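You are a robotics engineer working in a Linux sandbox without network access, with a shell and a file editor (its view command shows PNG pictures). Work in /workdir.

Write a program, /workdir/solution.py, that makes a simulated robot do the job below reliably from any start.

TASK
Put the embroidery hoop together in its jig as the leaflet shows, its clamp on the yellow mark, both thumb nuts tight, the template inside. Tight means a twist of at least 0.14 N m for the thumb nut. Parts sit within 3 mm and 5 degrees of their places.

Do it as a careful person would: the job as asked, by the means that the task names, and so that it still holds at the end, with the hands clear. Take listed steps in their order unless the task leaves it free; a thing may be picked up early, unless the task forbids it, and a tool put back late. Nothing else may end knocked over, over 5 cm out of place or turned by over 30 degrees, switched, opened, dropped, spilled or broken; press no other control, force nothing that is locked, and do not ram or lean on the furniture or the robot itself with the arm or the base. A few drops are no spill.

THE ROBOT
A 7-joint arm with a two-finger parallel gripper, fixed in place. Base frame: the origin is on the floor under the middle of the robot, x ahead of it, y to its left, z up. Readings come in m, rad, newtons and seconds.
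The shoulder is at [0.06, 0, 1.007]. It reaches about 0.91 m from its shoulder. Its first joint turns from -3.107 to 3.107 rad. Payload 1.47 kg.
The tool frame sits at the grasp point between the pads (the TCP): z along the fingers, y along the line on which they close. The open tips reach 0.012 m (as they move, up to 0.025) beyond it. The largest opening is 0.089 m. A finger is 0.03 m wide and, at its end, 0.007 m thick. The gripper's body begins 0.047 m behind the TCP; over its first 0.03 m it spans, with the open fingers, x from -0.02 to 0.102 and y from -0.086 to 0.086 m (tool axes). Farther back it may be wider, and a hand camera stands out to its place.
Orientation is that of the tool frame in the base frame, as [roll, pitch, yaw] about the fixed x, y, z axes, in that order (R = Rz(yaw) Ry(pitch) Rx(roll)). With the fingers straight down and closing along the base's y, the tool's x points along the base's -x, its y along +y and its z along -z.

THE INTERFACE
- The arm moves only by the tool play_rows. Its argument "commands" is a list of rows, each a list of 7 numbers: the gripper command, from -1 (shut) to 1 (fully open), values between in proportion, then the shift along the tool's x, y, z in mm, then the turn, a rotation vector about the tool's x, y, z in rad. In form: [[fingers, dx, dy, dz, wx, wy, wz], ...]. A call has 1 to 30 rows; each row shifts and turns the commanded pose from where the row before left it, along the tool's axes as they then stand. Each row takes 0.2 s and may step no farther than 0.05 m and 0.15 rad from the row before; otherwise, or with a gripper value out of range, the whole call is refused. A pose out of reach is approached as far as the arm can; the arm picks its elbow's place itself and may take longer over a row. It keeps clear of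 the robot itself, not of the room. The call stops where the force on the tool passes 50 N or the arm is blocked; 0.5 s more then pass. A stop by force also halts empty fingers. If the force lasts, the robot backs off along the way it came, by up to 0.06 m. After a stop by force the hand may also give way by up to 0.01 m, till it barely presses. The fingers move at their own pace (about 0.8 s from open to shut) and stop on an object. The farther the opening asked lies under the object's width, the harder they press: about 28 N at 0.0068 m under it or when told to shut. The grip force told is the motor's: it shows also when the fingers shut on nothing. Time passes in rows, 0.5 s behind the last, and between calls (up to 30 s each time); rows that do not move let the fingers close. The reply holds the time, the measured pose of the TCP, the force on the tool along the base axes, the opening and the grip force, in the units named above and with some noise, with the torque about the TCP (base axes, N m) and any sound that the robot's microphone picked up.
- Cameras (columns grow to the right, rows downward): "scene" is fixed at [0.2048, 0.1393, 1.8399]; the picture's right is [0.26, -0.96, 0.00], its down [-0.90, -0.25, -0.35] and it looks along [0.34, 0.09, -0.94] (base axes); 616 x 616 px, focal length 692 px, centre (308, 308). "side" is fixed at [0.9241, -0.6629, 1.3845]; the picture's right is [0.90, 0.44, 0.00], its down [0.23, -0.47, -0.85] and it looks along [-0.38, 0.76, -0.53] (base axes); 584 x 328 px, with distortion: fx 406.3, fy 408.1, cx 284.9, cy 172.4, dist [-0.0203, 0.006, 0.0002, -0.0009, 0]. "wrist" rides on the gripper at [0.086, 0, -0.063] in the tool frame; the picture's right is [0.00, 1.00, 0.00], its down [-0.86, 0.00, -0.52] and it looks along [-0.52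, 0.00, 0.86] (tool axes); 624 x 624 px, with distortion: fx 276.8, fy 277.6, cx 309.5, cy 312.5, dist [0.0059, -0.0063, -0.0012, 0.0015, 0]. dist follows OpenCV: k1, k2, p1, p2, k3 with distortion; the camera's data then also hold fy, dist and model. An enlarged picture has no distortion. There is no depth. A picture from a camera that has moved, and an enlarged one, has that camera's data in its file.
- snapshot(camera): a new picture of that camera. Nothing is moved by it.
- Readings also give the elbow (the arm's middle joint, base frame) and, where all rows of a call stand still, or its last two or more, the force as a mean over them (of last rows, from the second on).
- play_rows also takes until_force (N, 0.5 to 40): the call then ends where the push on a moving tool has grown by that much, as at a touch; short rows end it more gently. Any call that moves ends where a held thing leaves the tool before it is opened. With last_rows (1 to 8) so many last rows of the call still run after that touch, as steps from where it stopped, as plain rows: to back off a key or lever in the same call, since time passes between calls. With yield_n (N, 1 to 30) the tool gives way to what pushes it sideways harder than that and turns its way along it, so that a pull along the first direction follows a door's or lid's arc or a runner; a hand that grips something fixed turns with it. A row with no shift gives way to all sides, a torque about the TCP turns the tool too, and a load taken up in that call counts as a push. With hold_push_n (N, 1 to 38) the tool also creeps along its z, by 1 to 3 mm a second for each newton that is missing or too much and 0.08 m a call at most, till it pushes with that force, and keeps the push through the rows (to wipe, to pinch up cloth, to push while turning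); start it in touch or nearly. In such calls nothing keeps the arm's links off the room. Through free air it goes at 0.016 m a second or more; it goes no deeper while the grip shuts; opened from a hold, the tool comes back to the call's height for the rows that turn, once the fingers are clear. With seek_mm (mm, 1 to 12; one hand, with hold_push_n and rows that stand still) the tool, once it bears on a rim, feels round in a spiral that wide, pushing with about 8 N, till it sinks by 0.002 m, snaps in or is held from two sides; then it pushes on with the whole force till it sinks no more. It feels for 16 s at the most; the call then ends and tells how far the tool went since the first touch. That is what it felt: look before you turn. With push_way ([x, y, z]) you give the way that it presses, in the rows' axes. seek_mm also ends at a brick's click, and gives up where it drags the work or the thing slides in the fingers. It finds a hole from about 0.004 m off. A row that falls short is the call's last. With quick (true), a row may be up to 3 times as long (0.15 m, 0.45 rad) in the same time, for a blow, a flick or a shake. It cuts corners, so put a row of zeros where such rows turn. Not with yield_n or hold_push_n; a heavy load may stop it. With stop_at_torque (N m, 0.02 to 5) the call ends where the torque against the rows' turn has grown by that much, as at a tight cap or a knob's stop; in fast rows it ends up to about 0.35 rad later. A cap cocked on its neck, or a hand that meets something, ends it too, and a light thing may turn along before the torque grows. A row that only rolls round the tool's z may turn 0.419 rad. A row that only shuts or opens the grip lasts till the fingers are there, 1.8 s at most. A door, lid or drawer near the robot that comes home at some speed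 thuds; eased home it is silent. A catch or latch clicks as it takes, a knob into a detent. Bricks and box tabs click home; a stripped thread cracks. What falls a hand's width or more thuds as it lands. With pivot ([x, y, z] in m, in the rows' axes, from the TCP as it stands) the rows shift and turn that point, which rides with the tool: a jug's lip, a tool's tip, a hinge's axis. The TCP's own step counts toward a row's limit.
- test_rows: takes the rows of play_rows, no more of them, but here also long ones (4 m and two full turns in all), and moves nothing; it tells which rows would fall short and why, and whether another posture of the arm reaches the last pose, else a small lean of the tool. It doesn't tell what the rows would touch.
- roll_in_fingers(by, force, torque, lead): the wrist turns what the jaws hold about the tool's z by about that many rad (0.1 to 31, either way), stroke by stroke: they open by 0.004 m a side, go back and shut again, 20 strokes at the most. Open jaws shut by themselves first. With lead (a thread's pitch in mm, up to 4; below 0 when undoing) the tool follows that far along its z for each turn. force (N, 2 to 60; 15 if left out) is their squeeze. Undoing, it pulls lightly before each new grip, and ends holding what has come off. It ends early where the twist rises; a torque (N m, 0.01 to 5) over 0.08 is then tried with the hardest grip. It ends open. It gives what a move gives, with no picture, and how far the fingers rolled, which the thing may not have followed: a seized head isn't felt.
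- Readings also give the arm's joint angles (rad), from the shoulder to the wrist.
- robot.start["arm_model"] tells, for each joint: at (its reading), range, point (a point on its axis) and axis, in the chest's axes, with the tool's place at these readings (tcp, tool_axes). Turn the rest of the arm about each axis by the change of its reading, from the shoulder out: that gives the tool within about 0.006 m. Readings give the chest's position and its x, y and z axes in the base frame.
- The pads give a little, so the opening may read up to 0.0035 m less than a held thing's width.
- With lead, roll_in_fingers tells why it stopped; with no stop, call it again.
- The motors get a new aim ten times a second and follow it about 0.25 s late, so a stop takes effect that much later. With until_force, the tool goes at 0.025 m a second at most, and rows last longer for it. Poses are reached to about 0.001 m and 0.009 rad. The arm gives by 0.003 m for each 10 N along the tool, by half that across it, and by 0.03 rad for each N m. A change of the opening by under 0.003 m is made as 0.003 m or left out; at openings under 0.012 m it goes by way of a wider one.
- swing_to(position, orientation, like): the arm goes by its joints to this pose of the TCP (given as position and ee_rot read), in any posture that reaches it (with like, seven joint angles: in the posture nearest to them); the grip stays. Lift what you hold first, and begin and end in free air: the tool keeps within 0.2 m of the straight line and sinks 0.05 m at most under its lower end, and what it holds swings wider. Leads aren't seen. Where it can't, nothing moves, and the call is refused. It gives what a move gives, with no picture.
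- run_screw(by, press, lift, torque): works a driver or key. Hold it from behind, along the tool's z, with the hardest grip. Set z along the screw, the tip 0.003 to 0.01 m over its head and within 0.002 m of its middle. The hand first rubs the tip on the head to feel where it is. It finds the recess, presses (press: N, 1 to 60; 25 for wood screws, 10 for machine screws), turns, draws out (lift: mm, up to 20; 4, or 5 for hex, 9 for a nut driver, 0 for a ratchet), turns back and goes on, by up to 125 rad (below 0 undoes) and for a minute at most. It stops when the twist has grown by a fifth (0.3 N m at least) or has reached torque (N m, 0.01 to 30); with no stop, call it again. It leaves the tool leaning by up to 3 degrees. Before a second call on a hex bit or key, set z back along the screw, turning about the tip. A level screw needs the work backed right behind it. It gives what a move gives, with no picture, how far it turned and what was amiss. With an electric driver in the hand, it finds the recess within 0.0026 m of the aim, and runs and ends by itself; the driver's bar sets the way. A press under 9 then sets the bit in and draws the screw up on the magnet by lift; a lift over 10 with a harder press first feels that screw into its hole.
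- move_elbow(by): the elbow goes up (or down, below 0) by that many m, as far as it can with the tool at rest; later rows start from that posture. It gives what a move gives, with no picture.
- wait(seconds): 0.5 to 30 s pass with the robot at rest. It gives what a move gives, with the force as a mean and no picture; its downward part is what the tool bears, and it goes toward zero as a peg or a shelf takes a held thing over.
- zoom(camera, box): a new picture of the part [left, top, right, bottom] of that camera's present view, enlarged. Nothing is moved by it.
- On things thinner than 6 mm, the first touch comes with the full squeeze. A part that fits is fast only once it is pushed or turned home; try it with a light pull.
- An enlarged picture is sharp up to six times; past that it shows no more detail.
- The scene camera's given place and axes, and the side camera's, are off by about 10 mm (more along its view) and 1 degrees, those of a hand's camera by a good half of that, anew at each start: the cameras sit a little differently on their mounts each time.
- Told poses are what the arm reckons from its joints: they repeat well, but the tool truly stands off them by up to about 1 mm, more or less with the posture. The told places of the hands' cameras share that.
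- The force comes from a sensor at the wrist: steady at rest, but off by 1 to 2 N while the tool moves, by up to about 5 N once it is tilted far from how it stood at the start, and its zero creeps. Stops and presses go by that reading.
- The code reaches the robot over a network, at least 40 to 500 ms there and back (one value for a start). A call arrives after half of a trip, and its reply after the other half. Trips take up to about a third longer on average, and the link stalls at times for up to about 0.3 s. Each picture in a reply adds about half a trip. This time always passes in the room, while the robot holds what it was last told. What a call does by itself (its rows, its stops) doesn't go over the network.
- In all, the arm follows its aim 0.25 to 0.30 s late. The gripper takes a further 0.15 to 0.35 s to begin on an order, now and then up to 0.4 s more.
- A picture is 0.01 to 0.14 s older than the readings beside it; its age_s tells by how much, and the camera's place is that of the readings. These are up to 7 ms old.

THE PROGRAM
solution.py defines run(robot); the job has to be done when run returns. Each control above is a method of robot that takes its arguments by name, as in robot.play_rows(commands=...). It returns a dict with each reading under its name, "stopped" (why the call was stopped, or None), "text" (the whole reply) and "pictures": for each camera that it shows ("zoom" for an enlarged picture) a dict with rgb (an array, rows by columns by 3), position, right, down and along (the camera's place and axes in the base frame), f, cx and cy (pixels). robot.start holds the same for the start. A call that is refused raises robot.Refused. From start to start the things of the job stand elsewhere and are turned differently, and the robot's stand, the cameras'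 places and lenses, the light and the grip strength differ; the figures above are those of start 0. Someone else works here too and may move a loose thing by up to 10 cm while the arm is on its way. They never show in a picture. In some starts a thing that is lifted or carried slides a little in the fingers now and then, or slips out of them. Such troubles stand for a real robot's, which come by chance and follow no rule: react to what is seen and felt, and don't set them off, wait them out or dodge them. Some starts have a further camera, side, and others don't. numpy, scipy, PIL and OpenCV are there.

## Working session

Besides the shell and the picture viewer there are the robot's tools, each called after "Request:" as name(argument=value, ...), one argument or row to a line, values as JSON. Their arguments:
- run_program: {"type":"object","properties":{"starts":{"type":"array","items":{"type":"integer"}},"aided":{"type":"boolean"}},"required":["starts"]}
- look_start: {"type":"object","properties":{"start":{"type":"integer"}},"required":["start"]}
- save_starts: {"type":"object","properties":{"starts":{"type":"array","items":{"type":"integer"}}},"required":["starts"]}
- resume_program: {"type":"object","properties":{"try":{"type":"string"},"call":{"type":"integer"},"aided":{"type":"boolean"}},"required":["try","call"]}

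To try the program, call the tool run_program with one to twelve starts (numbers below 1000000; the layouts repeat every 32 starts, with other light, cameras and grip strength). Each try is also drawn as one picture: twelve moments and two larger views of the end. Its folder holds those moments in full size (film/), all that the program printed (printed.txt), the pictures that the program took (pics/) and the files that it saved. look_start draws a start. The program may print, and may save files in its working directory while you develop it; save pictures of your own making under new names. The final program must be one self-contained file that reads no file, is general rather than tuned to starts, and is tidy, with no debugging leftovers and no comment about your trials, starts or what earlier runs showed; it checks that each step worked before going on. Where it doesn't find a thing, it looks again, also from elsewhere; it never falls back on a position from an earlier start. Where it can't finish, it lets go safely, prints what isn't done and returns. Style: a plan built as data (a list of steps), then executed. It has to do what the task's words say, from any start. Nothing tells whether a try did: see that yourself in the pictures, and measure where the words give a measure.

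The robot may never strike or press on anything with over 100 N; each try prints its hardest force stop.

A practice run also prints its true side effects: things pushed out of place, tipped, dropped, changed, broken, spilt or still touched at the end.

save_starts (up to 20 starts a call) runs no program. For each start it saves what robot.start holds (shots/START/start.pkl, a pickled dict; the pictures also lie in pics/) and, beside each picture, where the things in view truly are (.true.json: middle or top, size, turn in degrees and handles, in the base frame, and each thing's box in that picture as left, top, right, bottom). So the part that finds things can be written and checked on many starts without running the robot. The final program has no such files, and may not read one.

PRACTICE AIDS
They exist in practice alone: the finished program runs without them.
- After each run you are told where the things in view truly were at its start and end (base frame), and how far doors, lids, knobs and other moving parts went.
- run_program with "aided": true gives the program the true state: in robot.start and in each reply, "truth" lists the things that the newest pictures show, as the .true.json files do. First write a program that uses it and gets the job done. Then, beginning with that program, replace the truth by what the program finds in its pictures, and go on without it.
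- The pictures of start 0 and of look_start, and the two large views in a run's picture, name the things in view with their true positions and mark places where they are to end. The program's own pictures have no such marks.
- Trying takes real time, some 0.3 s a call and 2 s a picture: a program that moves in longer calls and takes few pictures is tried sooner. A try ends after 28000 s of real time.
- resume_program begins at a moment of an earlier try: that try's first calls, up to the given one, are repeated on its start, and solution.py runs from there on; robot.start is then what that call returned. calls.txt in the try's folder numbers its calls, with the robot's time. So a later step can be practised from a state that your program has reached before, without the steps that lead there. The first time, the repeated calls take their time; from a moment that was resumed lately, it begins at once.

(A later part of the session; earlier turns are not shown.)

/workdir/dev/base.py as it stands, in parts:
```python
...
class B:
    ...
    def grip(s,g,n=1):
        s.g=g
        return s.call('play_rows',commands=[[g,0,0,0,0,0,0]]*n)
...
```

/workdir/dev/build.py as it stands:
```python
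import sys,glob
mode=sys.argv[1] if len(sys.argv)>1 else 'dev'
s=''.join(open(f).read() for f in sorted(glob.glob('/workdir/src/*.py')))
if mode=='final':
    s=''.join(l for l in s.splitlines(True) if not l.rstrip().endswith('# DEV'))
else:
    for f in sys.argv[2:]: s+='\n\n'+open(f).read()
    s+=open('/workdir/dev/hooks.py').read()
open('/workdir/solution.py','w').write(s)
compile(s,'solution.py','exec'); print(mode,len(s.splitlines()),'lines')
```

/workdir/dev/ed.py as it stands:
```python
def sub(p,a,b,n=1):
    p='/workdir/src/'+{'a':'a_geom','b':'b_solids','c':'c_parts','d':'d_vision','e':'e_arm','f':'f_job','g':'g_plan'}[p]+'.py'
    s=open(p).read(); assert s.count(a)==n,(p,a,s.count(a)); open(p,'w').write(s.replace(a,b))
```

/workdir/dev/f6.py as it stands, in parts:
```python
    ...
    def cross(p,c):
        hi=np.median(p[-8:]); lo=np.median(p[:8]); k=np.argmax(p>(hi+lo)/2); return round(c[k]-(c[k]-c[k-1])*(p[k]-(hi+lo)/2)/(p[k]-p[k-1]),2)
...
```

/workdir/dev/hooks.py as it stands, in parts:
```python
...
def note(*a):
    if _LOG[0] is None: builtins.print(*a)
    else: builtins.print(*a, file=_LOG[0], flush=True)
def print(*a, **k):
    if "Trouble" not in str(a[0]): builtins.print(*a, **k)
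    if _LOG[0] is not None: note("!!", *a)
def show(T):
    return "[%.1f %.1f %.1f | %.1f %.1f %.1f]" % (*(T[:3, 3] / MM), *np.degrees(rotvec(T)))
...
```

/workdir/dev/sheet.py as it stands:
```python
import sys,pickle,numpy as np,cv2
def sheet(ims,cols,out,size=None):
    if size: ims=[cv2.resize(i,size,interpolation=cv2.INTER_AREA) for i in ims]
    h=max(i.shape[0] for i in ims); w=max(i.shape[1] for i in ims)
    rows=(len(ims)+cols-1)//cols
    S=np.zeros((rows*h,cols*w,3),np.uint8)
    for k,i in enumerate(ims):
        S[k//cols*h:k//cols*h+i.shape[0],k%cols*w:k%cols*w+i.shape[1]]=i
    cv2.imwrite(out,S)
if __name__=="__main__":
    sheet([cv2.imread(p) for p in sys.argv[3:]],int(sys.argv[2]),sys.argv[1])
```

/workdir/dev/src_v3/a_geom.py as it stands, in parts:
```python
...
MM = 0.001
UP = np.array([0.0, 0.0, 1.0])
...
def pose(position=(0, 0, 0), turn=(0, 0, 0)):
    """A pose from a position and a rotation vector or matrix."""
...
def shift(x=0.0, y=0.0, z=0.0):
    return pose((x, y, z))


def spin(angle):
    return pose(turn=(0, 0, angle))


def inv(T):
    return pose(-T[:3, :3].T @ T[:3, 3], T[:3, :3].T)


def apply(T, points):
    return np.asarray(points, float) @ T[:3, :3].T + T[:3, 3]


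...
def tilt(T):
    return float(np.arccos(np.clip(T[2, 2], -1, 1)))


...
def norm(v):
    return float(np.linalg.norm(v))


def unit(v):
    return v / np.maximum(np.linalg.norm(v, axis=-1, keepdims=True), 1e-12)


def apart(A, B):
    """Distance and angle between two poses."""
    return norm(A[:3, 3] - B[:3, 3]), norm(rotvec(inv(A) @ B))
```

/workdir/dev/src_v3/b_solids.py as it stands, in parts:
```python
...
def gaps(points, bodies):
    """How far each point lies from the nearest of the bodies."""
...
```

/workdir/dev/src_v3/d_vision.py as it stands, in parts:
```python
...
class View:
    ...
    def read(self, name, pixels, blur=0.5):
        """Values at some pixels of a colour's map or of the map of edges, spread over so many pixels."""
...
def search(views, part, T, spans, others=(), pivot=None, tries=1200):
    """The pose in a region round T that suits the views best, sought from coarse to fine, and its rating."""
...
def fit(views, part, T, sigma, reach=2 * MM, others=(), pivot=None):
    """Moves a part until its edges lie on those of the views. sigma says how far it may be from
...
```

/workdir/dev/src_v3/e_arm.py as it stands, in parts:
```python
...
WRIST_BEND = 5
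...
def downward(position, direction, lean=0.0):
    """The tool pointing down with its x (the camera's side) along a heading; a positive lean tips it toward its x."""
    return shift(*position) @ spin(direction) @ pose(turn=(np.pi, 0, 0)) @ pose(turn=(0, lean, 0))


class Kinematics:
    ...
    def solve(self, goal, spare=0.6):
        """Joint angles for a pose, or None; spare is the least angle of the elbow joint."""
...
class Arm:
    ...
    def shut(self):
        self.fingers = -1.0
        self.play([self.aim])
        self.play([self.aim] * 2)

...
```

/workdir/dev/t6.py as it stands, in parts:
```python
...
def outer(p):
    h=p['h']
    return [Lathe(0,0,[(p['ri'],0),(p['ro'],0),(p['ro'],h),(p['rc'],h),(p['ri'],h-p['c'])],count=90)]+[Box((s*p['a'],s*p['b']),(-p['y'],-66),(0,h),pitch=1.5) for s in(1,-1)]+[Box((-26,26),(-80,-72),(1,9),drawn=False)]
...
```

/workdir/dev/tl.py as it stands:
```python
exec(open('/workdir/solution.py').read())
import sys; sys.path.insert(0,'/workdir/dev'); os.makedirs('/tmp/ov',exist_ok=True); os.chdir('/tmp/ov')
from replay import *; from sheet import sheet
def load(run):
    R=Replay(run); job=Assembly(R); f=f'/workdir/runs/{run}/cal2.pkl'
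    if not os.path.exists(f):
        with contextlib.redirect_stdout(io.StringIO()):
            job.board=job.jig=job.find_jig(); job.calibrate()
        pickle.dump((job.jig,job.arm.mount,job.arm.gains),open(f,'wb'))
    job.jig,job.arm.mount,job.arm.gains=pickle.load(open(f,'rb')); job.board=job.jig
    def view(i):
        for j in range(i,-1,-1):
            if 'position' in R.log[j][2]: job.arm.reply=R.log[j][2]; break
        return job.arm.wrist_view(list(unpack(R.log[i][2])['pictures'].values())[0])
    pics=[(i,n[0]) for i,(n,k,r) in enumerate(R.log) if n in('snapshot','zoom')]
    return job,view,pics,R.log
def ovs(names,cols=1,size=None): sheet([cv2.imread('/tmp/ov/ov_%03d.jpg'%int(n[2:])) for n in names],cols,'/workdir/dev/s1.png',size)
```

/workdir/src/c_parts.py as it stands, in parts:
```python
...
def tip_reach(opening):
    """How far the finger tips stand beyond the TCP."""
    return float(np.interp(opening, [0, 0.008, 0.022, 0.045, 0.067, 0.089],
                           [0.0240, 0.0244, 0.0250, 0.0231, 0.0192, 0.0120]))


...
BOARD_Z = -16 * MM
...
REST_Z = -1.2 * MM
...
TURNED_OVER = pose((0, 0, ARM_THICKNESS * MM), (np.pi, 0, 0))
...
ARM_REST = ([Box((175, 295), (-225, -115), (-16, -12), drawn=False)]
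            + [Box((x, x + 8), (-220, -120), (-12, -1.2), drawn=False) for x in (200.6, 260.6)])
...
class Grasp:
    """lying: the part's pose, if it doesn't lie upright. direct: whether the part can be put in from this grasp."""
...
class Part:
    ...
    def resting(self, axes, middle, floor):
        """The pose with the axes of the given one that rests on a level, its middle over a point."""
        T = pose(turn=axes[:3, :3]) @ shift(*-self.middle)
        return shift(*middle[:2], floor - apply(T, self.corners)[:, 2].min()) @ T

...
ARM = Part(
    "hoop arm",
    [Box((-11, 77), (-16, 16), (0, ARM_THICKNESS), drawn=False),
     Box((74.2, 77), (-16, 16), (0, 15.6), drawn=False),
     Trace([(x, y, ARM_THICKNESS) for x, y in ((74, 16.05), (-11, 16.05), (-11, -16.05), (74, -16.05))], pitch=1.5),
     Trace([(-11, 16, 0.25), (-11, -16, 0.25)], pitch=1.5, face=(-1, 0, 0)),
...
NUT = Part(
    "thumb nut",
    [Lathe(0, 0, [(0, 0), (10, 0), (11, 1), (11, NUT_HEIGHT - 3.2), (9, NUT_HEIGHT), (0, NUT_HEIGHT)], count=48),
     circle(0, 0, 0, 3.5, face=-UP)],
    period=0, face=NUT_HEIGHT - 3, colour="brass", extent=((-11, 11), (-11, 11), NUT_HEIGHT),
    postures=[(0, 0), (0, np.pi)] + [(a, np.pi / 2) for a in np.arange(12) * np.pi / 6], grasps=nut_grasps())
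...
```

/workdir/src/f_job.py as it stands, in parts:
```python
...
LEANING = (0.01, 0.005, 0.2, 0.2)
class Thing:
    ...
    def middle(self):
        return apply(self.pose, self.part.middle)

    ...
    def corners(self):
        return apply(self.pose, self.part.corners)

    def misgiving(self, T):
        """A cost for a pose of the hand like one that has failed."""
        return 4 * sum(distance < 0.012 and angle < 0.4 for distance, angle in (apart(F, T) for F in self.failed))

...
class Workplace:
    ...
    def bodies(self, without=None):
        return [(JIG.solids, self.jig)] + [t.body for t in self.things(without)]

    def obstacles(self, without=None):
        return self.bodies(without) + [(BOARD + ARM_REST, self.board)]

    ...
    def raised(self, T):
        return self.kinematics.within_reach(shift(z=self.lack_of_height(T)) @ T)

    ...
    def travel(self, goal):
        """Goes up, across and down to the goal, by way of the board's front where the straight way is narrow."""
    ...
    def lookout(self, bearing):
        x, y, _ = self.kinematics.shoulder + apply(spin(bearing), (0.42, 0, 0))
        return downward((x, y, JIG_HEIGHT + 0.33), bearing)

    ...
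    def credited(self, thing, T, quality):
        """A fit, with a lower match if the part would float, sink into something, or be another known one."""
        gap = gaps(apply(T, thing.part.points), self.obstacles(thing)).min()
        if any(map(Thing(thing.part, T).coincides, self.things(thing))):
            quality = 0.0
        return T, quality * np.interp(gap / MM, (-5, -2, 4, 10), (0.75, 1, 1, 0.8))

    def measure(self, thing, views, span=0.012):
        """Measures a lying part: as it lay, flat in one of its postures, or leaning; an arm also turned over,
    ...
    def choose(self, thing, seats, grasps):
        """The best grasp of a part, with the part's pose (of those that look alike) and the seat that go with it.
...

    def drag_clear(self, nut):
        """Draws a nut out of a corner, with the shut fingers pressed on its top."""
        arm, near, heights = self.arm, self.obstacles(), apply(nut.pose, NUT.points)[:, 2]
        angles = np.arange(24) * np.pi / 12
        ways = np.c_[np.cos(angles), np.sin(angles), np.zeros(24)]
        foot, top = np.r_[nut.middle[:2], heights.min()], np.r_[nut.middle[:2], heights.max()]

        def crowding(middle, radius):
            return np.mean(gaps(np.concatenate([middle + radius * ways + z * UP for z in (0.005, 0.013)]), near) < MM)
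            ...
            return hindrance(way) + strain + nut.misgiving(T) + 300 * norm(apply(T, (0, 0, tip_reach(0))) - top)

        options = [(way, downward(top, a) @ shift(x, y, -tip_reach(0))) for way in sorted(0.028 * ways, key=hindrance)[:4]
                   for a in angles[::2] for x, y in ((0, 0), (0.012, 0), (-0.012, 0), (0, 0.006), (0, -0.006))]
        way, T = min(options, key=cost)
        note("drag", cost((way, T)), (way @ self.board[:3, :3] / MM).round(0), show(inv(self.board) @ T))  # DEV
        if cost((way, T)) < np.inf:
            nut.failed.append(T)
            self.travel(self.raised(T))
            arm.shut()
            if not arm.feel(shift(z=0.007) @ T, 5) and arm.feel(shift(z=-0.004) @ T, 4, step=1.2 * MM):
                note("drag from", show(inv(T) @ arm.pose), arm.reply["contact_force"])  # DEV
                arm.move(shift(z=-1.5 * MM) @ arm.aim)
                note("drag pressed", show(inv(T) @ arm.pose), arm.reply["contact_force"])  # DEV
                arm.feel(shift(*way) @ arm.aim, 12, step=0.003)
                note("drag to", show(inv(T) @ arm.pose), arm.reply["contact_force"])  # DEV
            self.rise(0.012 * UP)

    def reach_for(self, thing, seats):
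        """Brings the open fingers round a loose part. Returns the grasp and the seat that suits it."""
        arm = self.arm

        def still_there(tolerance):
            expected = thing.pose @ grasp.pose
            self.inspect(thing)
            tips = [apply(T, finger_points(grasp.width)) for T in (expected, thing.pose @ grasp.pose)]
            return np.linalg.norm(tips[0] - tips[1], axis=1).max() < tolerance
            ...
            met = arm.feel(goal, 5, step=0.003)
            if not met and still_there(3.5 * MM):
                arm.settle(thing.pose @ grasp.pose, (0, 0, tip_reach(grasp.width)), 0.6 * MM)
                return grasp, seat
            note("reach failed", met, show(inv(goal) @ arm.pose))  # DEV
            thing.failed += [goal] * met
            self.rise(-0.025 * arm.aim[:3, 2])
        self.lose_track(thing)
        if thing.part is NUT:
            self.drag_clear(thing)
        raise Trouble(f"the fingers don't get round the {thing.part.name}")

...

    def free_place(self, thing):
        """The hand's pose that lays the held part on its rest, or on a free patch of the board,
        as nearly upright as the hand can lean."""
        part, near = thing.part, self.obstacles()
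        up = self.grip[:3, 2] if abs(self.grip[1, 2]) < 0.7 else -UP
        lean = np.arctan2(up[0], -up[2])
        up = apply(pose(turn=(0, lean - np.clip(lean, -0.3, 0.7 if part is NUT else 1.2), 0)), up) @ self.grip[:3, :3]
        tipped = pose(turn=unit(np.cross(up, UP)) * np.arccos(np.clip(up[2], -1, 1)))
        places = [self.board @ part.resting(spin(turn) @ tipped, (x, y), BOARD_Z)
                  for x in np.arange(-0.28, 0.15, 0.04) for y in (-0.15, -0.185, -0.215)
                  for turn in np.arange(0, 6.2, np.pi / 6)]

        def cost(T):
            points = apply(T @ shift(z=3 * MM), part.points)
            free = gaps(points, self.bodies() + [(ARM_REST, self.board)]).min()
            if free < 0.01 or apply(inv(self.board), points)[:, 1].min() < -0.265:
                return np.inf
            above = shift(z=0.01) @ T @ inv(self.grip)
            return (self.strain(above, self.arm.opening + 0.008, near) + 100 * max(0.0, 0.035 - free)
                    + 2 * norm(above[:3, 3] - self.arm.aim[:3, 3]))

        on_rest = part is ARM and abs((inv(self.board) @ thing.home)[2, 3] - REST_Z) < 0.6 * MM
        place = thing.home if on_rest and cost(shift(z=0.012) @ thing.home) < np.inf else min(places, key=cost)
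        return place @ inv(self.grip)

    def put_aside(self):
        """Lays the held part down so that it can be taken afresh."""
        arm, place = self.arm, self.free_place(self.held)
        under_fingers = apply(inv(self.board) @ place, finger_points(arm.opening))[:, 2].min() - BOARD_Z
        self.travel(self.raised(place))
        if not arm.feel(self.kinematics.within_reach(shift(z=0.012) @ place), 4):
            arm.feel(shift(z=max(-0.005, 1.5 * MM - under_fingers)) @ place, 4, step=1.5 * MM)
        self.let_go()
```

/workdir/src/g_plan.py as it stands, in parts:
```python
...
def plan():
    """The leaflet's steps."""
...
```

```bash
cd /workdir && cat > dev/x6.py <<'E'
import sys; sys.path.insert(0,'/workdir/dev')
from ed import sub
s=open('/workdir/src/f_job.py').read()
a=s.index('    def drag_clear(self, nut):'); b=s.index('    def reach_for(')
s=s[:a]+'''    def drag_clear(self, thing):
        """Draws a nut or an arm out of a corner, with the shut fingers pressed on its top."""
        arm, part, near = self.arm, thing.part, self.obstacles()
        points = apply(thing.pose, part.points)
        top = np.r_[thing.middle[:2], points[np.linalg.norm((points - thing.middle)[:, :2], axis=1) < 0.018, 2].max()]
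        _, half, _ = part.corners.max(0)
        feet = apply(thing.pose, part.middle + np.outer((-1, 0, 1), (np.ptp(part.corners[:, 0]) / 2 - half, 0, 0)))
        feet[:, 2] = points[:, 2].min()
        angles = np.arange(24) * np.pi / 12
        ways = np.c_[np.cos(angles), np.sin(angles), np.zeros(24)]

        def crowding(way, margin):
            rings = [foot + way + (half + margin) * ways + z * UP for foot in feet for z in (0.005, 0.013)]
            return np.mean(gaps(np.concatenate(rings), near) < MM)

        def hindrance(way):
            return (sum(12 * crowding(share * way, -3 * MM) for share in (0.2, 0.4, 0.6, 0.8, 1.0))
                    + sum(6 * crowding(way, margin) for margin in (0.006, 0.014)))

        def cost(option):
            way, T = option
            strain = max(self.strain(shift(*share * way - MM * UP) @ T, 0.0, near) for share in (0, 0.3, 1))
            return hindrance(way) + strain + thing.misgiving(T) + 300 * norm(apply(T, (0, 0, tip_reach(0))) - top)

        options = [(way, downward(top, a) @ shift(x, y, -tip_reach(0))) for way in sorted(0.028 * ways, key=hindrance)[:4]
                   for a in angles[::2] for x, y in ((0, 0), (0.012, 0), (-0.012, 0), (0, 0.006), (0, -0.006))]
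        way, T = min(options, key=cost)
        note("drag", cost((way, T)), (way @ self.board[:3, :3] / MM).round(0), show(inv(self.board) @ T))  # DEV
        if cost((way, T)) < np.inf:
            thing.failed.append(T)
'''+s[s.index('            self.travel(self.raised(T))\n            arm.shut()',a):b]+s[b:]
a=s.index('    def free_place(self, thing):'); b=s.index('    def put_aside(')
s=s[:a]+'''    def free_place(self, thing):
        """The hand's pose that lays the held part on its rest, or on a free patch of the board,
        as nearly upright as the hand can lean."""
        part, near = thing.part, self.obstacles()
        up = self.grip[:3, 2] if abs(self.grip[1, 2]) < 0.7 else -UP
        lean = np.arctan2(up[0], -up[2])

        def places(least, most):
            skyward = apply(pose(turn=(0, lean - np.clip(lean, least, most), 0)), up) @ self.grip[:3, :3]
            tipped = pose(turn=unit(np.cross(skyward, UP)) * np.arccos(np.clip(skyward[2], -1, 1)))
            return [self.board @ part.resting(spin(turn) @ tipped, (x, y), BOARD_Z)
                    for x in np.arange(-0.28, 0.15, 0.04) for y in (-0.15, -0.185, -0.215)
                    for turn in np.arange(0, 6.2, np.pi / 6)]

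        def cost(T):
            points = apply(T @ shift(z=3 * MM), part.points)
            free = gaps(points, self.bodies() + [(ARM_REST, self.board)]).min()
            if free < 0.01 or apply(inv(self.board), points)[:, 1].min() < -0.265:
                return np.inf
            above = shift(z=0.01) @ T @ inv(self.grip)
            return (self.strain(above, self.arm.opening + 0.008, near) + 100 * max(0.0, 0.035 - free)
                    + 2 * norm(above[:3, 3] - self.arm.aim[:3, 3]))

        on_rest = part is ARM and abs((inv(self.board) @ thing.home)[2, 3] - REST_Z) < 0.6 * MM
        if on_rest and cost(shift(z=0.012) @ thing.home) < np.inf:
            return thing.home @ inv(self.grip)
        for limits in [(-0.9, 1.2)] * (part is not NUT) + [(-0.3, 0.7)]:
            place = min(places(*limits), key=cost)
            if cost(place) < np.inf:
                break
        note("place", round(cost(place), 2), limits, round(lean, 2), show(inv(self.board) @ place), self.kinematics.solve(place @ inv(self.grip)))  # DEV
        return place @ inv(self.grip)

'''+s[b:]
open('/workdir/src/f_job.py','w').write(s)
sub('f','''        if thing.part is NUT:
            self.drag_clear(thing)''','''        if thing.part in (NUT, ARM):
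            self.drag_clear(thing)''')
E
python dev/x6.py && python dev/build.py dev && cat > dev/x7.py <<'E'
exec(open('/workdir/dev/tl.py').read())
import time
steps=plan()
def state(run, placed):
    job,view,pics,log=load(run)
    for st in steps[:placed]: job.placed[st]=Thing(st.part, job.jig@st.seat)
    return job,view,pics,log
job,view,pics,log=state('019_start45',2)
print([p for p in pics if 215<p[0]<250])
for idx in ((225,222,219),(241,240),(246,245)):
    idx=[i for i in idx if any(p[0]==i for p in pics)]
    th=Thing(ARM, job.jig@shift(0.0898,-0.058,0)@spin(0.07))
    job.measure(th,[view(i) for i in idx])
job.arm.aim=job.lookout(0.3)
seats=[job.seat(steps[2])]
g,T,seat=job.choose(th,seats,ARM.grasps); print(g and show(g.pose), seat)
# upside down on the flat board, all headings
on_top = pose((0, 0, 1.6 * MM), (0, -0.145, 0)) @ TURNED_OVER
for name,lying in (('top',on_top),('side',pose((0,0,16*MM),(np.pi/2,0,0)))):
  for a in np.arange(0,6.2,np.pi/4):
    th=Thing(ARM, job.jig@shift(0.0,-0.19,BOARD_Z)@spin(a)@shift(-0.033)@lying); th.home=th.pose
    g,T,seat=job.choose(th,seats,ARM.grasps)
    if g is None: print(name,a,'none'); continue
    job.grip=inv(g.pose); job.arm.reply=dict(job.arm.reply,width=g.width); job.arm.aim=T@g.pose
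    t=time.time(); P=job.free_place(th); print('   ',name,round(a,2),'tilt of part',np.degrees(tilt(P@job.grip)).round(0), round(time.time()-t,1))
E
python dev/x7.py 2>&1 | cut -c1-200
```

```text
dev 2026 lines
[(221, 's'), (224, 's'), (225, 'z'), (229, 's'), (232, 's'), (233, 'z'), (235, 's'), (236, 'z'), (240, 's'), (241, 'z'), (245, 's'), (246, 'z')]
measure hoop arm 1.0 [89.8 -58.2 2.8 | -179.8 -6.7 -0.2] [0.82, 1.0]  ov1
measure hoop arm 1.0 [89.8 -57.8 2.4 | 179.7 6.6 0.7] [0.88, 1.0]  ov2
measure hoop arm 1.0 [89.7 -57.9 2.5 | 179.7 6.6 0.4] [0.86, 1.0]  ov3
None None
choose hoop arm 24.12 [73.8 0.0 -14.6 | 0.0 -34.1 -0.0] rolls 1.03 False
place 0.15 (-0.9, 1.2) 2.55 [79.6 -185.2 -5.3 | -96.3 -25.8 -120.8] [ 0.4417  0.2413  0.      2.5527 -2.3042  0.9489  2.8667]
    top 0.0 tilt of part 77.0 1.6
choose hoop arm 24.02 [73.8 0.0 -14.6 | 0.0 -34.1 -0.0] rolls 0.29 False
place 0.16 (-0.9, 1.2) 2.55 [79.6 -150.2 -5.3 | -96.3 -25.8 -120.8] [ 0.4693  0.3108  0.      2.4419 -2.2508  0.9297  2.8198]
    top 0.79 tilt of part 77.0 1.6
choose hoop arm 24.03 [73.8 0.0 -14.6 | 0.0 -34.1 -0.0] rolls -0.44 False
place 0.15 (-0.9, 1.2) 2.55 [0.0 -150.5 -5.3 | -59.7 -59.7 -74.9] [ 0.0715  0.221   0.      2.5849  2.3017  0.9588 -2.8753]
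    top 1.57 tilt of part 77.0 1.6
choose hoop arm 24.16 [73.8 0.0 -14.6 | 0.0 -34.1 -0.0] rolls -1.19 False
place 0.14 (-0.9, 1.2) 2.55 [-40.2 -150.4 -5.3 | -78.6 -45.4 -98.6] [ 0.5297  0.1324  0.      2.7122 -2.8237  0.9155  3.0434]
    top 2.36 tilt of part 77.0 1.6
choose hoop arm 24.4 [73.8 0.0 -14.6 | 0.0 -34.1 -0.0] rolls -1.97 False
place 0.13 (-0.9, 1.2) 2.55 [-40.2 -150.4 -5.3 | -78.6 -45.4 -98.6] [ 0.5297  0.1324  0.      2.7122 -2.8237  0.9155  3.0434]
    top 3.14 tilt of part 77.0 1.6
choose hoop arm 26.17 [83.9 0.0 -11.4 | -89.8 -0.0 156.0] rolls 0.34 False
place 0.16 (-0.9, 1.2) -2.1 [-42.3 -219.0 -5.8 | 35.7 -61.9 52.4] [0.3261 0.9999 0.     1.0174 0.057  2.0226 0.0657]
    top 3.93 tilt of part 69.0 1.6
choose hoop arm 26.19 [83.9 0.0 -11.4 | -89.8 -0.0 156.0] rolls -0.53 False
place 0.18 (-0.9, 1.2) -2.1 [-2.3 -219.0 -5.8 | 35.7 -61.9 52.4] [0.2755 1.1276 0.     0.7856 0.0137 2.1284 0.0166]
    top 4.71 tilt of part 69.0 1.6
choose hoop arm 24.34 [73.8 0.0 -14.6 | 0.0 -34.1 -0.0] rolls 1.8 False
place 0.15 (-0.9, 1.2) 2.55 [39.6 -215.2 -5.3 | -96.3 -25.8 -120.8] [ 0.5475  0.1544  0.      2.6896 -2.2154  1.0065  2.8874]
    top 5.5 tilt of part 77.0 1.5
choose hoop arm 24.77 [75.5 26.1 20.0 | 69.3 -69.3 69.3] rolls 2.57 False
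place 0.05 (-0.9, 1.2) 1.57 [113.0 -187.9 -10.2 | 0.0 33.2 176.9] [-0.0804  0.404   0.      2.513   2.1933  1.0611 -2.9462]
    side 0.0 tilt of part 21.0 1.4
choose hoop arm 23.33 [75.5 26.1 20.0 | 69.3 -69.3 69.3] rolls 1.82 False
place 0.05 (-0.9, 1.2) 1.57 [94.0 -245.0 -10.2 | 12.8 22.2 118.4] [ 0.5019  0.4173  0.      2.485  -2.2921  1.0338  2.9497]
    side 0.79 tilt of part 21.0 1.4
choose hoop arm 23.12 [75.5 26.1 20.0 | 69.3 -69.3 69.3] rolls 1.1 False
place 0.08 (-0.9, 1.2) 1.57 [94.0 -215.0 -10.2 | 12.8 22.2 118.4] [ 0.5194  0.4659  0.      2.3895 -2.2513  1.0072  2.9041]
    side 1.57 tilt of part 21.0 1.4
choose hoop arm 23.01 [75.5 26.1 20.0 | 69.3 -69.3 69.3] rolls 0.38 False
place 0.08 (-0.9, 1.2) 1.57 [54.0 -215.0 -10.2 | 12.8 22.2 118.4] [ 0.6321  0.4509  0.      2.4208 -2.14    1.0418  2.8984]
    side 2.36 tilt of part 21.0 1.4
choose hoop arm 23.01 [75.5 26.1 20.0 | 69.3 -69.3 69.3] rolls -0.38 False
place 0.07 (-0.9, 1.2) 1.57 [14.0 -215.0 -10.2 | 12.8 22.2 118.4] [ 0.7487  0.4437  0.      2.4364 -2.0232  1.0726  2.8896]
    side 3.14 tilt of part 21.0 1.4
choose hoop arm 23.14 [75.5 26.1 20.0 | 69.3 -69.3 69.3] rolls -1.19 False
place 0.02 (-0.9, 1.2) 1.57 [33.0 -187.9 -10.2 | 0.0 33.2 176.9] [ 0.0998  0.3173  0.      2.6882  2.4173  1.0962 -3.0448]
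    side 3.93 tilt of part 21.0 1.4
choose hoop arm 23.42 [75.5 26.1 20.0 | 69.3 -69.3 69.3] rolls -2.05 False
place 0.06 (-0.9, 1.2) 1.57 [73.0 -217.9 -10.2 | 0.0 33.2 176.9] [-0.0809  0.3264  0.      2.6706  2.2267  1.109  -3.0187]
    side 4.71 tilt of part 21.0 1.4
choose hoop arm 25.99 [75.5 19.9 29.4 | 85.8 85.8 -56.9] rolls 0.24 False
place 0.45 (-0.9, 1.2) -1.17 [69.6 -200.4 -11.7 | 5.4 -20.3 -148.8] [-0.1181  0.2979  0.      2.4312  1.3852  0.9086  0.5271]
    side 5.5 tilt of part 16.0 0.7
```

```bash
cd /workdir && cat > dev/x8.py <<'E'
exec(open('/workdir/dev/tl.py').read())
job,view,pics,log=load('019_start45'); k=job.kinematics
print(k.range)
for lean in (1.2,0.9,0.7,-0.9):
  for r in (0.38,0.5,0.62):
    out=[]
    for roll in np.arange(0,2.7,0.43):
        q=k.solve(downward((0.06+r,0,0.82),-roll,lean))
        out.append('%.1f:'%roll+('      none       ' if q is None else '(%5.2f %4.2f %5.2f)'%tuple(q[4:])))
    print(lean,r,' '.join(out))
E
python dev/x8.py
```

```text
[[-3.0543  3.0543]
 [-2.0246  2.0595]
 [-3.0543  3.0543]
 [-0.0524  3.1591]
 [-3.0543  3.0543]
 [-1.6581  3.1067]
 [-3.0543  3.0543]]
1.2 0.38 0.0:( 0.00 -1.80  0.00) 0.4:(-2.27 1.06  2.97) 0.9:(-1.62 1.17  2.85) 1.3:(-1.17 1.33  2.76) 1.7:(-0.84 1.54  2.73) 2.1:(-0.58 1.76  2.77) 2.6:(-0.34 1.96  2.88)
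1.2 0.5 0.0:( 0.00 -1.40  0.00) 0.4:(-2.37 0.94  2.89) 0.9:(-1.73 1.10  2.71) 1.3:(-1.25 1.33  2.59) 1.7:(-0.91 1.63  2.54) 2.1:(-0.68 1.99  2.55) 2.6:      none       
1.2 0.62 0.0:( 0.00 -1.09  0.00) 0.4:(-2.36 0.79  2.76) 0.9:(-1.72 1.03  2.52) 1.3:(-1.26 1.35  2.38) 1.7:(-0.99 1.79  2.24) 2.1:      none        2.6:      none       
0.9 0.38 0.0:( 0.00 -1.15  0.00) 0.4:(-2.23 0.57  2.70) 0.9:(-1.56 0.82  2.57) 1.3:(-1.10 1.06  2.57) 1.7:(-0.77 1.28  2.63) 2.1:(-0.52 1.48  2.73) 2.6:(-0.29 1.64  2.88)
0.9 0.5 0.0:( 0.00 -0.86  0.00) 0.4:(-2.21 0.50  2.61) 0.9:(-1.56 0.77  2.44) 1.3:(-1.11 1.06  2.42) 1.7:(-0.79 1.36  2.47) 2.1:(-0.55 1.66  2.58) 2.6:(-0.33 1.95  2.76)
0.9 0.62 0.0:( 0.00 -0.61 -0.00) 0.4:(-2.03 0.41  2.37) 0.9:(-1.45 0.75  2.22) 1.3:(-1.06 1.12  2.21) 1.7:(-0.79 1.54  2.25) 2.1:      none        2.6:      none       
0.7 0.38 0.0:( 0.00 -0.64  0.00) 0.4:(-2.02 0.31  2.38) 0.9:(-1.40 0.61  2.30) 1.3:(-0.99 0.88  2.40) 1.7:(-0.70 1.10  2.52) 2.1:(-0.47 1.28  2.68) 2.6:(-0.26 1.42  2.86)
0.7 0.5 0.0:( 0.00 -0.47 -0.00) 0.4:(-1.86 0.28  2.20) 0.9:(-1.33 0.60  2.16) 1.3:(-0.96 0.90  2.25) 1.7:(-0.69 1.19  2.39) 2.1:(-0.47 1.45  2.56) 2.6:(-0.27 1.66  2.78)
0.7 0.62 0.0:( 0.00 -0.26 -0.00) 0.4:(-1.51 0.26  1.83) 0.9:(-1.16 0.63  1.93) 1.3:(-0.88 0.99  2.05) 1.7:(-0.66 1.37  2.20) 2.1:      none        2.6:      none       
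-0.9 0.38 0.0:(-0.00 1.73  0.00) 0.4:( 0.22 1.68  0.20) 0.9:( 0.44 1.54  0.37) 1.3:( 0.69 1.34  0.49) 1.7:( 0.99 1.12  0.56) 2.1:( 1.40 0.90  0.58) 2.6:( 2.00 0.64  0.51)
-0.9 0.5 0.0:      none        0.4:( 0.26 2.03  0.31) 0.9:( 0.48 1.76  0.51) 1.3:( 0.71 1.46  0.64) 1.7:( 1.00 1.15  0.71) 2.1:( 1.40 0.86  0.72) 2.6:( 1.98 0.58  0.61)
-0.9 0.62 0.0:      none        0.4:      none        0.9:      none        1.3:( 0.73 1.70  0.89) 1.7:( 0.96 1.24  0.92) 2.1:( 1.31 0.86  0.93) 2.6:( 1.83 0.51  0.84)
```

```bash
cd /workdir && cat > dev/x9.py <<'E'
import sys; sys.path.insert(0,'/workdir/dev')
from ed import sub
sub('c','''    grasps += [Grasp(x, 0, tip_z, s * np.pi / 2, 32, lean, cost=tip_z, play=10.0, lying=on_top, direct=False)
               for s, lean, x in ((-1, -0.45, 60), (1, 0.9, 62)) for tip_z in (1.5, 5)]
''','''    grasps += [Grasp(x, 0, tip_z, s * np.pi / 2, 32, lean, cost + tip_z / 2, play=10.0, lying=on_top, direct=False)
               for s, lean, cost in ((-1, -0.45, 0), (1, 0.15, 12)) for x, tip_z in ((60, 1.5), (62, 5), (70, 9))]
''')
sub('f','''        lean = np.arctan2(up[0], -up[2])

''','''        lean = np.pi / 2 - np.arctan2(-up[2], up[0])

''')
sub('f','''            above = shift(z=0.01) @ T @ inv(self.grip)
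            return (self.strain(above, self.arm.opening + 0.008, near) + 100 * max(0.0, 0.035 - free)
                    + 2 * norm(above[:3, 3] - self.arm.aim[:3, 3]))
''','''            above = shift(z=0.01) @ T @ inv(self.grip)
            distance, angle = apart(self.arm.aim, above)
            return (self.strain(above, self.arm.opening + 0.008, near) + 100 * max(0.0, 0.035 - free)
                    + 2 * distance + 0.1 * angle)
''')
sub('f','''        for limits in [(-0.9, 1.2)] * (part is not NUT) + [(-0.3, 0.7)]:
            place = min(places(*limits), key=cost)
''','''        for limits in (0.7,) if part is NUT else (1.2, 0.7):
            place = min(places(limits), key=cost)
''')
sub('f','''limits''','''most_lean''',3)
sub('f','''        def places(least, most):
            skyward = apply(pose(turn=(0, lean - np.clip(lean, least, most), 0)), up)''','''        def places(most_lean):
            skyward = apply(pose(turn=(0, lean - np.clip(lean, -0.3, most_lean), 0)), up)''')
sub('f','''        return (0.1 * roll ** 2 + 3 * max(0.0, roll - 2.2) + 3 * max(0.0, 0.5 - joints[WRIST_BEND])
''','''        return (0.1 * roll ** 2 + 3 * max(0.0, roll - 2.2, abs(joints[-1]) - 2.4) + 3 * max(0.0, 0.5 - joints[WRIST_BEND])
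''')
E
python dev/x9.py && python dev/build.py dev && python dev/x7.py 2>&1 | cut -c1-200
```

```text
dev 2027 lines
[(221, 's'), (224, 's'), (225, 'z'), (229, 's'), (232, 's'), (233, 'z'), (235, 's'), (236, 'z'), (240, 's'), (241, 'z'), (245, 's'), (246, 'z')]
measure hoop arm 1.0 [89.8 -58.2 2.8 | -179.8 -6.7 -0.2] [0.82, 1.0]  ov1
measure hoop arm 1.0 [89.8 -57.8 2.4 | 179.7 6.6 0.7] [0.88, 1.0]  ov2
measure hoop arm 1.0 [89.7 -57.9 2.5 | 179.7 6.6 0.4] [0.86, 1.0]  ov3
None None
choose hoop arm 23.37 [73.8 0.0 -14.6 | 0.0 -34.1 -0.0] rolls 1.03 False
place 0.63 1.2 2.55 [119.6 -149.8 -5.3 | 96.3 -25.8 120.8] [ 0.5937  0.8532  0.      1.5174 -1.0797  1.5233  2.4218]
    top 0.0 tilt of part 77.0 1.8
choose hoop arm 23.27 [73.8 0.0 -14.6 | 0.0 -34.1 -0.0] rolls 0.29 False
place 0.65 1.2 2.55 [119.6 -149.8 -5.3 | 96.3 -25.8 120.8] [ 0.5937  0.8532  0.      1.5174 -1.0797  1.5233  2.4218]
    top 0.79 tilt of part 77.0 1.9
choose hoop arm 23.28 [73.8 0.0 -14.6 | 0.0 -34.1 -0.0] rolls -0.44 False
place 0.73 1.2 2.55 [119.6 -149.8 -5.3 | 96.3 -25.8 120.8] [ 0.5937  0.8532  0.      1.5174 -1.0797  1.5233  2.4218]
    top 1.57 tilt of part 77.0 1.8
choose hoop arm 23.41 [73.8 0.0 -14.6 | 0.0 -34.1 -0.0] rolls -1.19 False
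place 0.82 1.2 2.55 [80.4 -150.2 -5.3 | -20.2 -75.3 -25.3] [-0.2284  0.9067  0.      1.4153  0.9702  1.6434 -2.4382]
    top 2.36 tilt of part 77.0 1.8
choose hoop arm 23.65 [73.8 0.0 -14.6 | 0.0 -34.1 -0.0] rolls -1.97 False
place 0.85 1.2 2.55 [119.6 -149.8 -5.3 | 96.3 -25.8 120.8] [ 0.5937  0.8532  0.      1.5174 -1.0797  1.5233  2.4218]
    top 3.14 tilt of part 77.0 1.8
choose hoop arm 34.4 [66.7 0.0 -13.6 | 26.5 0.0 -178.0] rolls 0.33 False
place 1.08 1.2 3.44 [27.8 -143.0 54.4 | -146.0 39.1 71.0] [-0.1918  0.9315  0.      1.5352  0.9947  1.5425 -2.5445]
    top 3.93 tilt of part 128.0 1.4
choose hoop arm 34.34 [66.7 0.0 -13.6 | 26.5 0.0 -178.0] rolls -0.51 False
place 0.99 1.2 3.44 [27.8 -143.0 54.4 | -146.0 39.1 71.0] [-0.1918  0.9315  0.      1.5352  0.9947  1.5425 -2.5445]
    top 4.71 tilt of part 128.0 1.4
choose hoop arm 23.59 [73.8 0.0 -14.6 | 0.0 -34.1 -0.0] rolls 1.8 False
place 0.67 1.2 2.55 [119.6 -149.8 -5.3 | 96.3 -25.8 120.8] [ 0.5937  0.8532  0.      1.5174 -1.0797  1.5233  2.4218]
    top 5.5 tilt of part 77.0 1.8
choose hoop arm 24.77 [75.5 26.1 20.0 | 69.3 -69.3 69.3] rolls 2.57 False
place 0.82 1.2 1.57 [50.0 -229.0 -10.2 | 20.8 5.6 29.7] [ 0.4922  1.2282  0.      0.9485 -0.798   1.8952  2.4583]
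    side 0.0 tilt of part 21.0 1.5
choose hoop arm 23.33 [75.5 26.1 20.0 | 69.3 -69.3 69.3] rolls 1.82 False
place 0.8 1.2 1.57 [50.0 -229.0 -10.2 | 20.8 5.6 29.7] [ 0.4922  1.2282  0.      0.9485 -0.798   1.8952  2.4583]
    side 0.79 tilt of part 21.0 1.6
choose hoop arm 23.12 [75.5 26.1 20.0 | 69.3 -69.3 69.3] rolls 1.1 False
place 0.85 1.2 1.57 [-19.0 -212.1 -10.2 | 19.3 11.1 59.3] [ 0.7465  0.9161  0.      1.5379 -0.9687  1.5671  2.5458]
    side 1.57 tilt of part 21.0 1.6
choose hoop arm 23.01 [75.5 26.1 20.0 | 69.3 -69.3 69.3] rolls 0.38 False
place 0.9 1.2 1.57 [-19.0 -212.1 -10.2 | 19.3 11.1 59.3] [ 0.7465  0.9161  0.      1.5379 -0.9687  1.5671  2.5458]
    side 2.36 tilt of part 21.0 1.6
choose hoop arm 23.01 [75.5 26.1 20.0 | 69.3 -69.3 69.3] rolls -0.38 False
place 1.02 1.2 1.57 [-19.0 -212.1 -10.2 | 19.3 11.1 59.3] [ 0.7465  0.9161  0.      1.5379 -0.9687  1.5671  2.5458]
    side 3.14 tilt of part 21.0 1.6
choose hoop arm 23.14 [75.5 26.1 20.0 | 69.3 -69.3 69.3] rolls -1.19 False
place 1.14 1.2 1.57 [-19.0 -212.1 -10.2 | 19.3 11.1 59.3] [ 0.7465  0.9161  0.      1.5379 -0.9687  1.5671  2.5458]
    side 3.93 tilt of part 21.0 1.6
choose hoop arm 23.42 [75.5 26.1 20.0 | 69.3 -69.3 69.3] rolls -2.05 False
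place 1.06 1.2 1.57 [50.0 -229.0 -10.2 | 20.8 5.6 29.7] [ 0.4922  1.2282  0.      0.9485 -0.798   1.8952  2.4583]
    side 4.71 tilt of part 21.0 1.6
choose hoop arm 25.99 [75.5 19.9 29.4 | 85.8 85.8 -56.9] rolls 0.24 False
place 0.12 1.2 -1.17 [-65.5 -193.2 -3.8 | 48.7 -13.1 -28.1] [0.2665 0.3532 0.     2.0914 0.0021 0.997  0.0046]
    side 5.5 tilt of part 50.0 1.5
```

```bash
cd /workdir && cat > dev/x10.py <<'E'
s=open('/workdir/src/f_job.py').read()
a=s.index('    def free_place(self, thing):'); b=s.index('    def put_aside(')
s=s[:a]+'''    def free_place(self, thing):
        """The hand's pose that lays the held part on its rest, or on a free patch of the board, as nearly
        upright as the hand can lean. It leans less with a part that is held close to the board."""
        part, near = thing.part, self.obstacles()
        up = self.grip[:3, 2] if abs(self.grip[1, 2]) < 0.7 else -UP
        lean = np.pi / 2 - np.arctan2(-up[2], up[0])
        most = 0.7 if part is NUT or part is ARM and lean < 2 else 1.2
        up = apply(pose(turn=(0, lean - np.clip(lean, -0.3, most), 0)), up) @ self.grip[:3, :3]
        tipped = pose(turn=unit(np.cross(up, UP)) * np.arccos(np.clip(up[2], -1, 1)))
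        places = [self.board @ part.resting(spin(turn) @ tipped, (x, y), BOARD_Z)
                  for x in np.arange(-0.28, 0.15, 0.04) for y in (-0.15, -0.185, -0.215)
                  for turn in np.arange(0, 6.2, np.pi / 6)]

        def cost(T):
            points = apply(T @ shift(z=3 * MM), part.points)
            free = gaps(points, self.bodies() + [(ARM_REST, self.board)]).min()
            if free < 0.01 or apply(inv(self.board), points)[:, 1].min() < -0.265:
                return np.inf
            above = shift(z=0.01) @ T @ inv(self.grip)
            distance, angle = apart(self.arm.aim, above)
            return (self.strain(above, self.arm.opening + 0.008, near) + 100 * max(0.0, 0.035 - free)
                    + 2 * distance + 0.1 * angle)

        on_rest = part is ARM and abs((inv(self.board) @ thing.home)[2, 3] - REST_Z) < 0.6 * MM
        place = thing.home if on_rest and cost(shift(z=0.012) @ thing.home) < np.inf else min(places, key=cost)
        note("place", round(cost(place), 2), round(lean, 2), show(inv(self.board) @ place), self.kinematics.solve(place @ inv(self.grip)))  # DEV
        return place @ inv(self.grip)

'''+s[b:]
open('/workdir/src/f_job.py','w').write(s)
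E
python dev/x10.py && python dev/build.py dev && python dev/x7.py 2>&1 | cut -c1-200 | tail -24
cat > dev/x11.py <<'E'
exec(open('/workdir/dev/tl.py').read())
DRAW=False
import re,glob
steps=plan()
# every logged measurement of an arm again: does it ever turn over wrongly?
worst=[]
for f in sorted(glob.glob('/workdir/runs/01[2-9]*/log.txt')):
    run=f.split('/')[-2]
    rows=[l for l in open(f) if l.startswith('measure hoop arm') and '#' in l]
    if not rows or not os.path.exists(f'/workdir/runs/{run}/log.pkl'): continue
    try: job,view,pics,log=load(run)
    except Exception as e: print(run,'skip',e); continue
    P=dict(pics)
    for l in rows[:14]:
        v=[float(x) for x in re.findall(r'-?\d+\.\d+',l.split('[')[1])]; i=int(re.search(r'#(\d+)',l).group(1))
        T=job.board@pose(np.array(v[:3])*MM,np.radians(v[3:6]))
        idx=[i]+[j for j in range(i-1,i-9,-1) if P.get(j)=='s'][:1 if P.get(i-1)=='s' and log[i-2][0]=='wait' and log[i-4][0]!='snapshot' else 2]
        views=[view(j) for j in idx]; th=Thing(ARM,T); others=job.bodies()
        a=job.credited(th,*fit(views,ARM,T,LEANING,MM,others)); b=job.credited(th,*fit(views,ARM,a[0]@TURNED_OVER,LEANING,2*MM,others))
        worst.append((round(b[1]-a[1],2),round(a[1],2),run,i,l.split('tilt')[-1].strip()))
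worst.sort(reverse=True); print(len(worst)); [print(w) for w in worst[:16]]
E
python dev/x11.py
```

```text
dev 2021 lines
choose hoop arm 24.77 [75.5 26.1 20.0 | 69.3 -69.3 69.3] rolls 2.57 False
place 0.36 1.57 [33.9 -248.0 -3.8 | 39.0 39.0 83.7] [ 0.4614  0.3719  0.      2.2112 -1.2079  0.7122  2.2644]
    side 0.0 tilt of part 50.0 1.6
choose hoop arm 23.33 [75.5 26.1 20.0 | 69.3 -69.3 69.3] rolls 1.82 False
place 0.25 1.57 [33.9 -248.0 -3.8 | 39.0 39.0 83.7] [ 0.4614  0.3719  0.      2.2112 -1.2079  0.7122  2.2644]
    side 0.79 tilt of part 50.0 1.7
choose hoop arm 23.12 [75.5 26.1 20.0 | 69.3 -69.3 69.3] rolls 1.1 False
place 0.22 1.57 [33.9 -218.0 -3.8 | 39.0 39.0 83.7] [ 0.4865  0.4397  0.      2.106  -1.1538  0.7391  2.2202]
    side 1.57 tilt of part 50.0 1.6
choose hoop arm 23.01 [75.5 26.1 20.0 | 69.3 -69.3 69.3] rolls 0.38 False
place 0.24 1.57 [-28.8 -216.6 -3.8 | 29.8 51.7 111.1] [ 0.5782  0.2633  0.      2.378  -1.5915  0.501   2.3021]
    side 2.36 tilt of part 50.0 1.6
choose hoop arm 23.01 [75.5 26.1 20.0 | 69.3 -69.3 69.3] rolls -0.38 False
place 0.25 1.57 [-28.8 -216.6 -3.8 | 29.8 51.7 111.1] [ 0.5782  0.2633  0.      2.378  -1.5915  0.501   2.3021]
    side 3.14 tilt of part 50.0 1.6
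choose hoop arm 23.14 [75.5 26.1 20.0 | 69.3 -69.3 69.3] rolls -1.19 False
place 0.2 1.57 [31.6 -173.8 -3.8 | 17.2 -64.1 -137.7] [ 0.1567  0.1986  0.      2.4659  1.3729  0.6436 -2.3678]
    side 3.93 tilt of part 50.0 1.6
choose hoop arm 23.42 [75.5 26.1 20.0 | 69.3 -69.3 69.3] rolls -2.05 False
place 0.26 1.57 [31.6 -203.8 -3.8 | 17.2 -64.1 -137.7] [ 0.1024  0.1421  0.      2.5421  1.3561  0.6635 -2.4077]
    side 4.71 tilt of part 50.0 1.6
choose hoop arm 25.99 [75.5 19.9 29.4 | 85.8 85.8 -56.9] rolls 0.24 False
place 0.12 -1.17 [-65.5 -193.2 -3.8 | 48.7 -13.1 -28.1] [0.2665 0.3532 0.     2.0914 0.0021 0.997  0.0046]
    side 5.5 tilt of part 50.0 1.5
191
(np.float64(0.21), np.float64(0.79), '019_start45', 246, '0/180 ov37')
(np.float64(0.17), np.float64(0.83), '019_start45', 225, '0/180 ov30')
(np.float64(0.14), np.float64(0.74), '019_start43', 312, '1/0 ov50')
(np.float64(0.12), np.float64(0.88), '019_start45', 241, '0/180 ov36')
(np.float64(0.12), np.float64(0.77), '019_start43', 307, '1/0 ov49')
(np.float64(0.07), np.float64(0.78), '019_start43', 288, '1/0 ov41')
(np.float64(0.01), np.float64(0.94), '013_start5', 196, '0/0 ov26')
(np.float64(0.01), np.float64(0.85), '019_start33', 520, '1/0 ov97')
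(np.float64(-0.0), np.float64(0.94), '018_start37', 225, '0/0 ov34')
(np.float64(0.0), np.float64(0.93), '015_start14', 124, '0/0 ov14')
(np.float64(0.0), np.float64(0.86), '013_start9', 819, '2/0 ov168')
(np.float64(-0.01), np.float64(0.97), '016_start8', 118, '0/0 ov15')
(np.float64(-0.01), np.float64(0.94), '018_start39', 117, '0/0 ov15')
(np.float64(-0.01), np.float64(0.94), '016_start8', 113, '0/0 ov14')
(np.float64(-0.01), np.float64(0.9), '016_start6', 326, '0/0 ov58')
(np.float64(-0.02), np.float64(0.99), '014_start2', 224, '0/0 ov29')
```

```bash
cd /workdir && grep -n "#288\|#307\|#312" runs/019_start43/log.txt | cut -c1-160; python dev/sheet.py dev/s1.png 1 runs/019_start43/ov_041.jpg runs/019_start43/ov_050.jpg
```

```text
84:measure hoop arm 0.97 [21.8 -88.6 18.3 | -0.8 -0.0 123.1] [0.97, 0.98] #288 err 1 tilt 1/0 ov41
94:measure hoop arm 0.94 [21.7 -88.8 18.0 | -0.8 0.0 123.0] [0.94, 0.97] #307 err 1 tilt 1/0 ov49
95:measure hoop arm 0.91 [21.5 -88.8 17.9 | -0.8 0.0 123.0] [0.91, 0.92] #312 err 1 tilt 1/0 ov50
```

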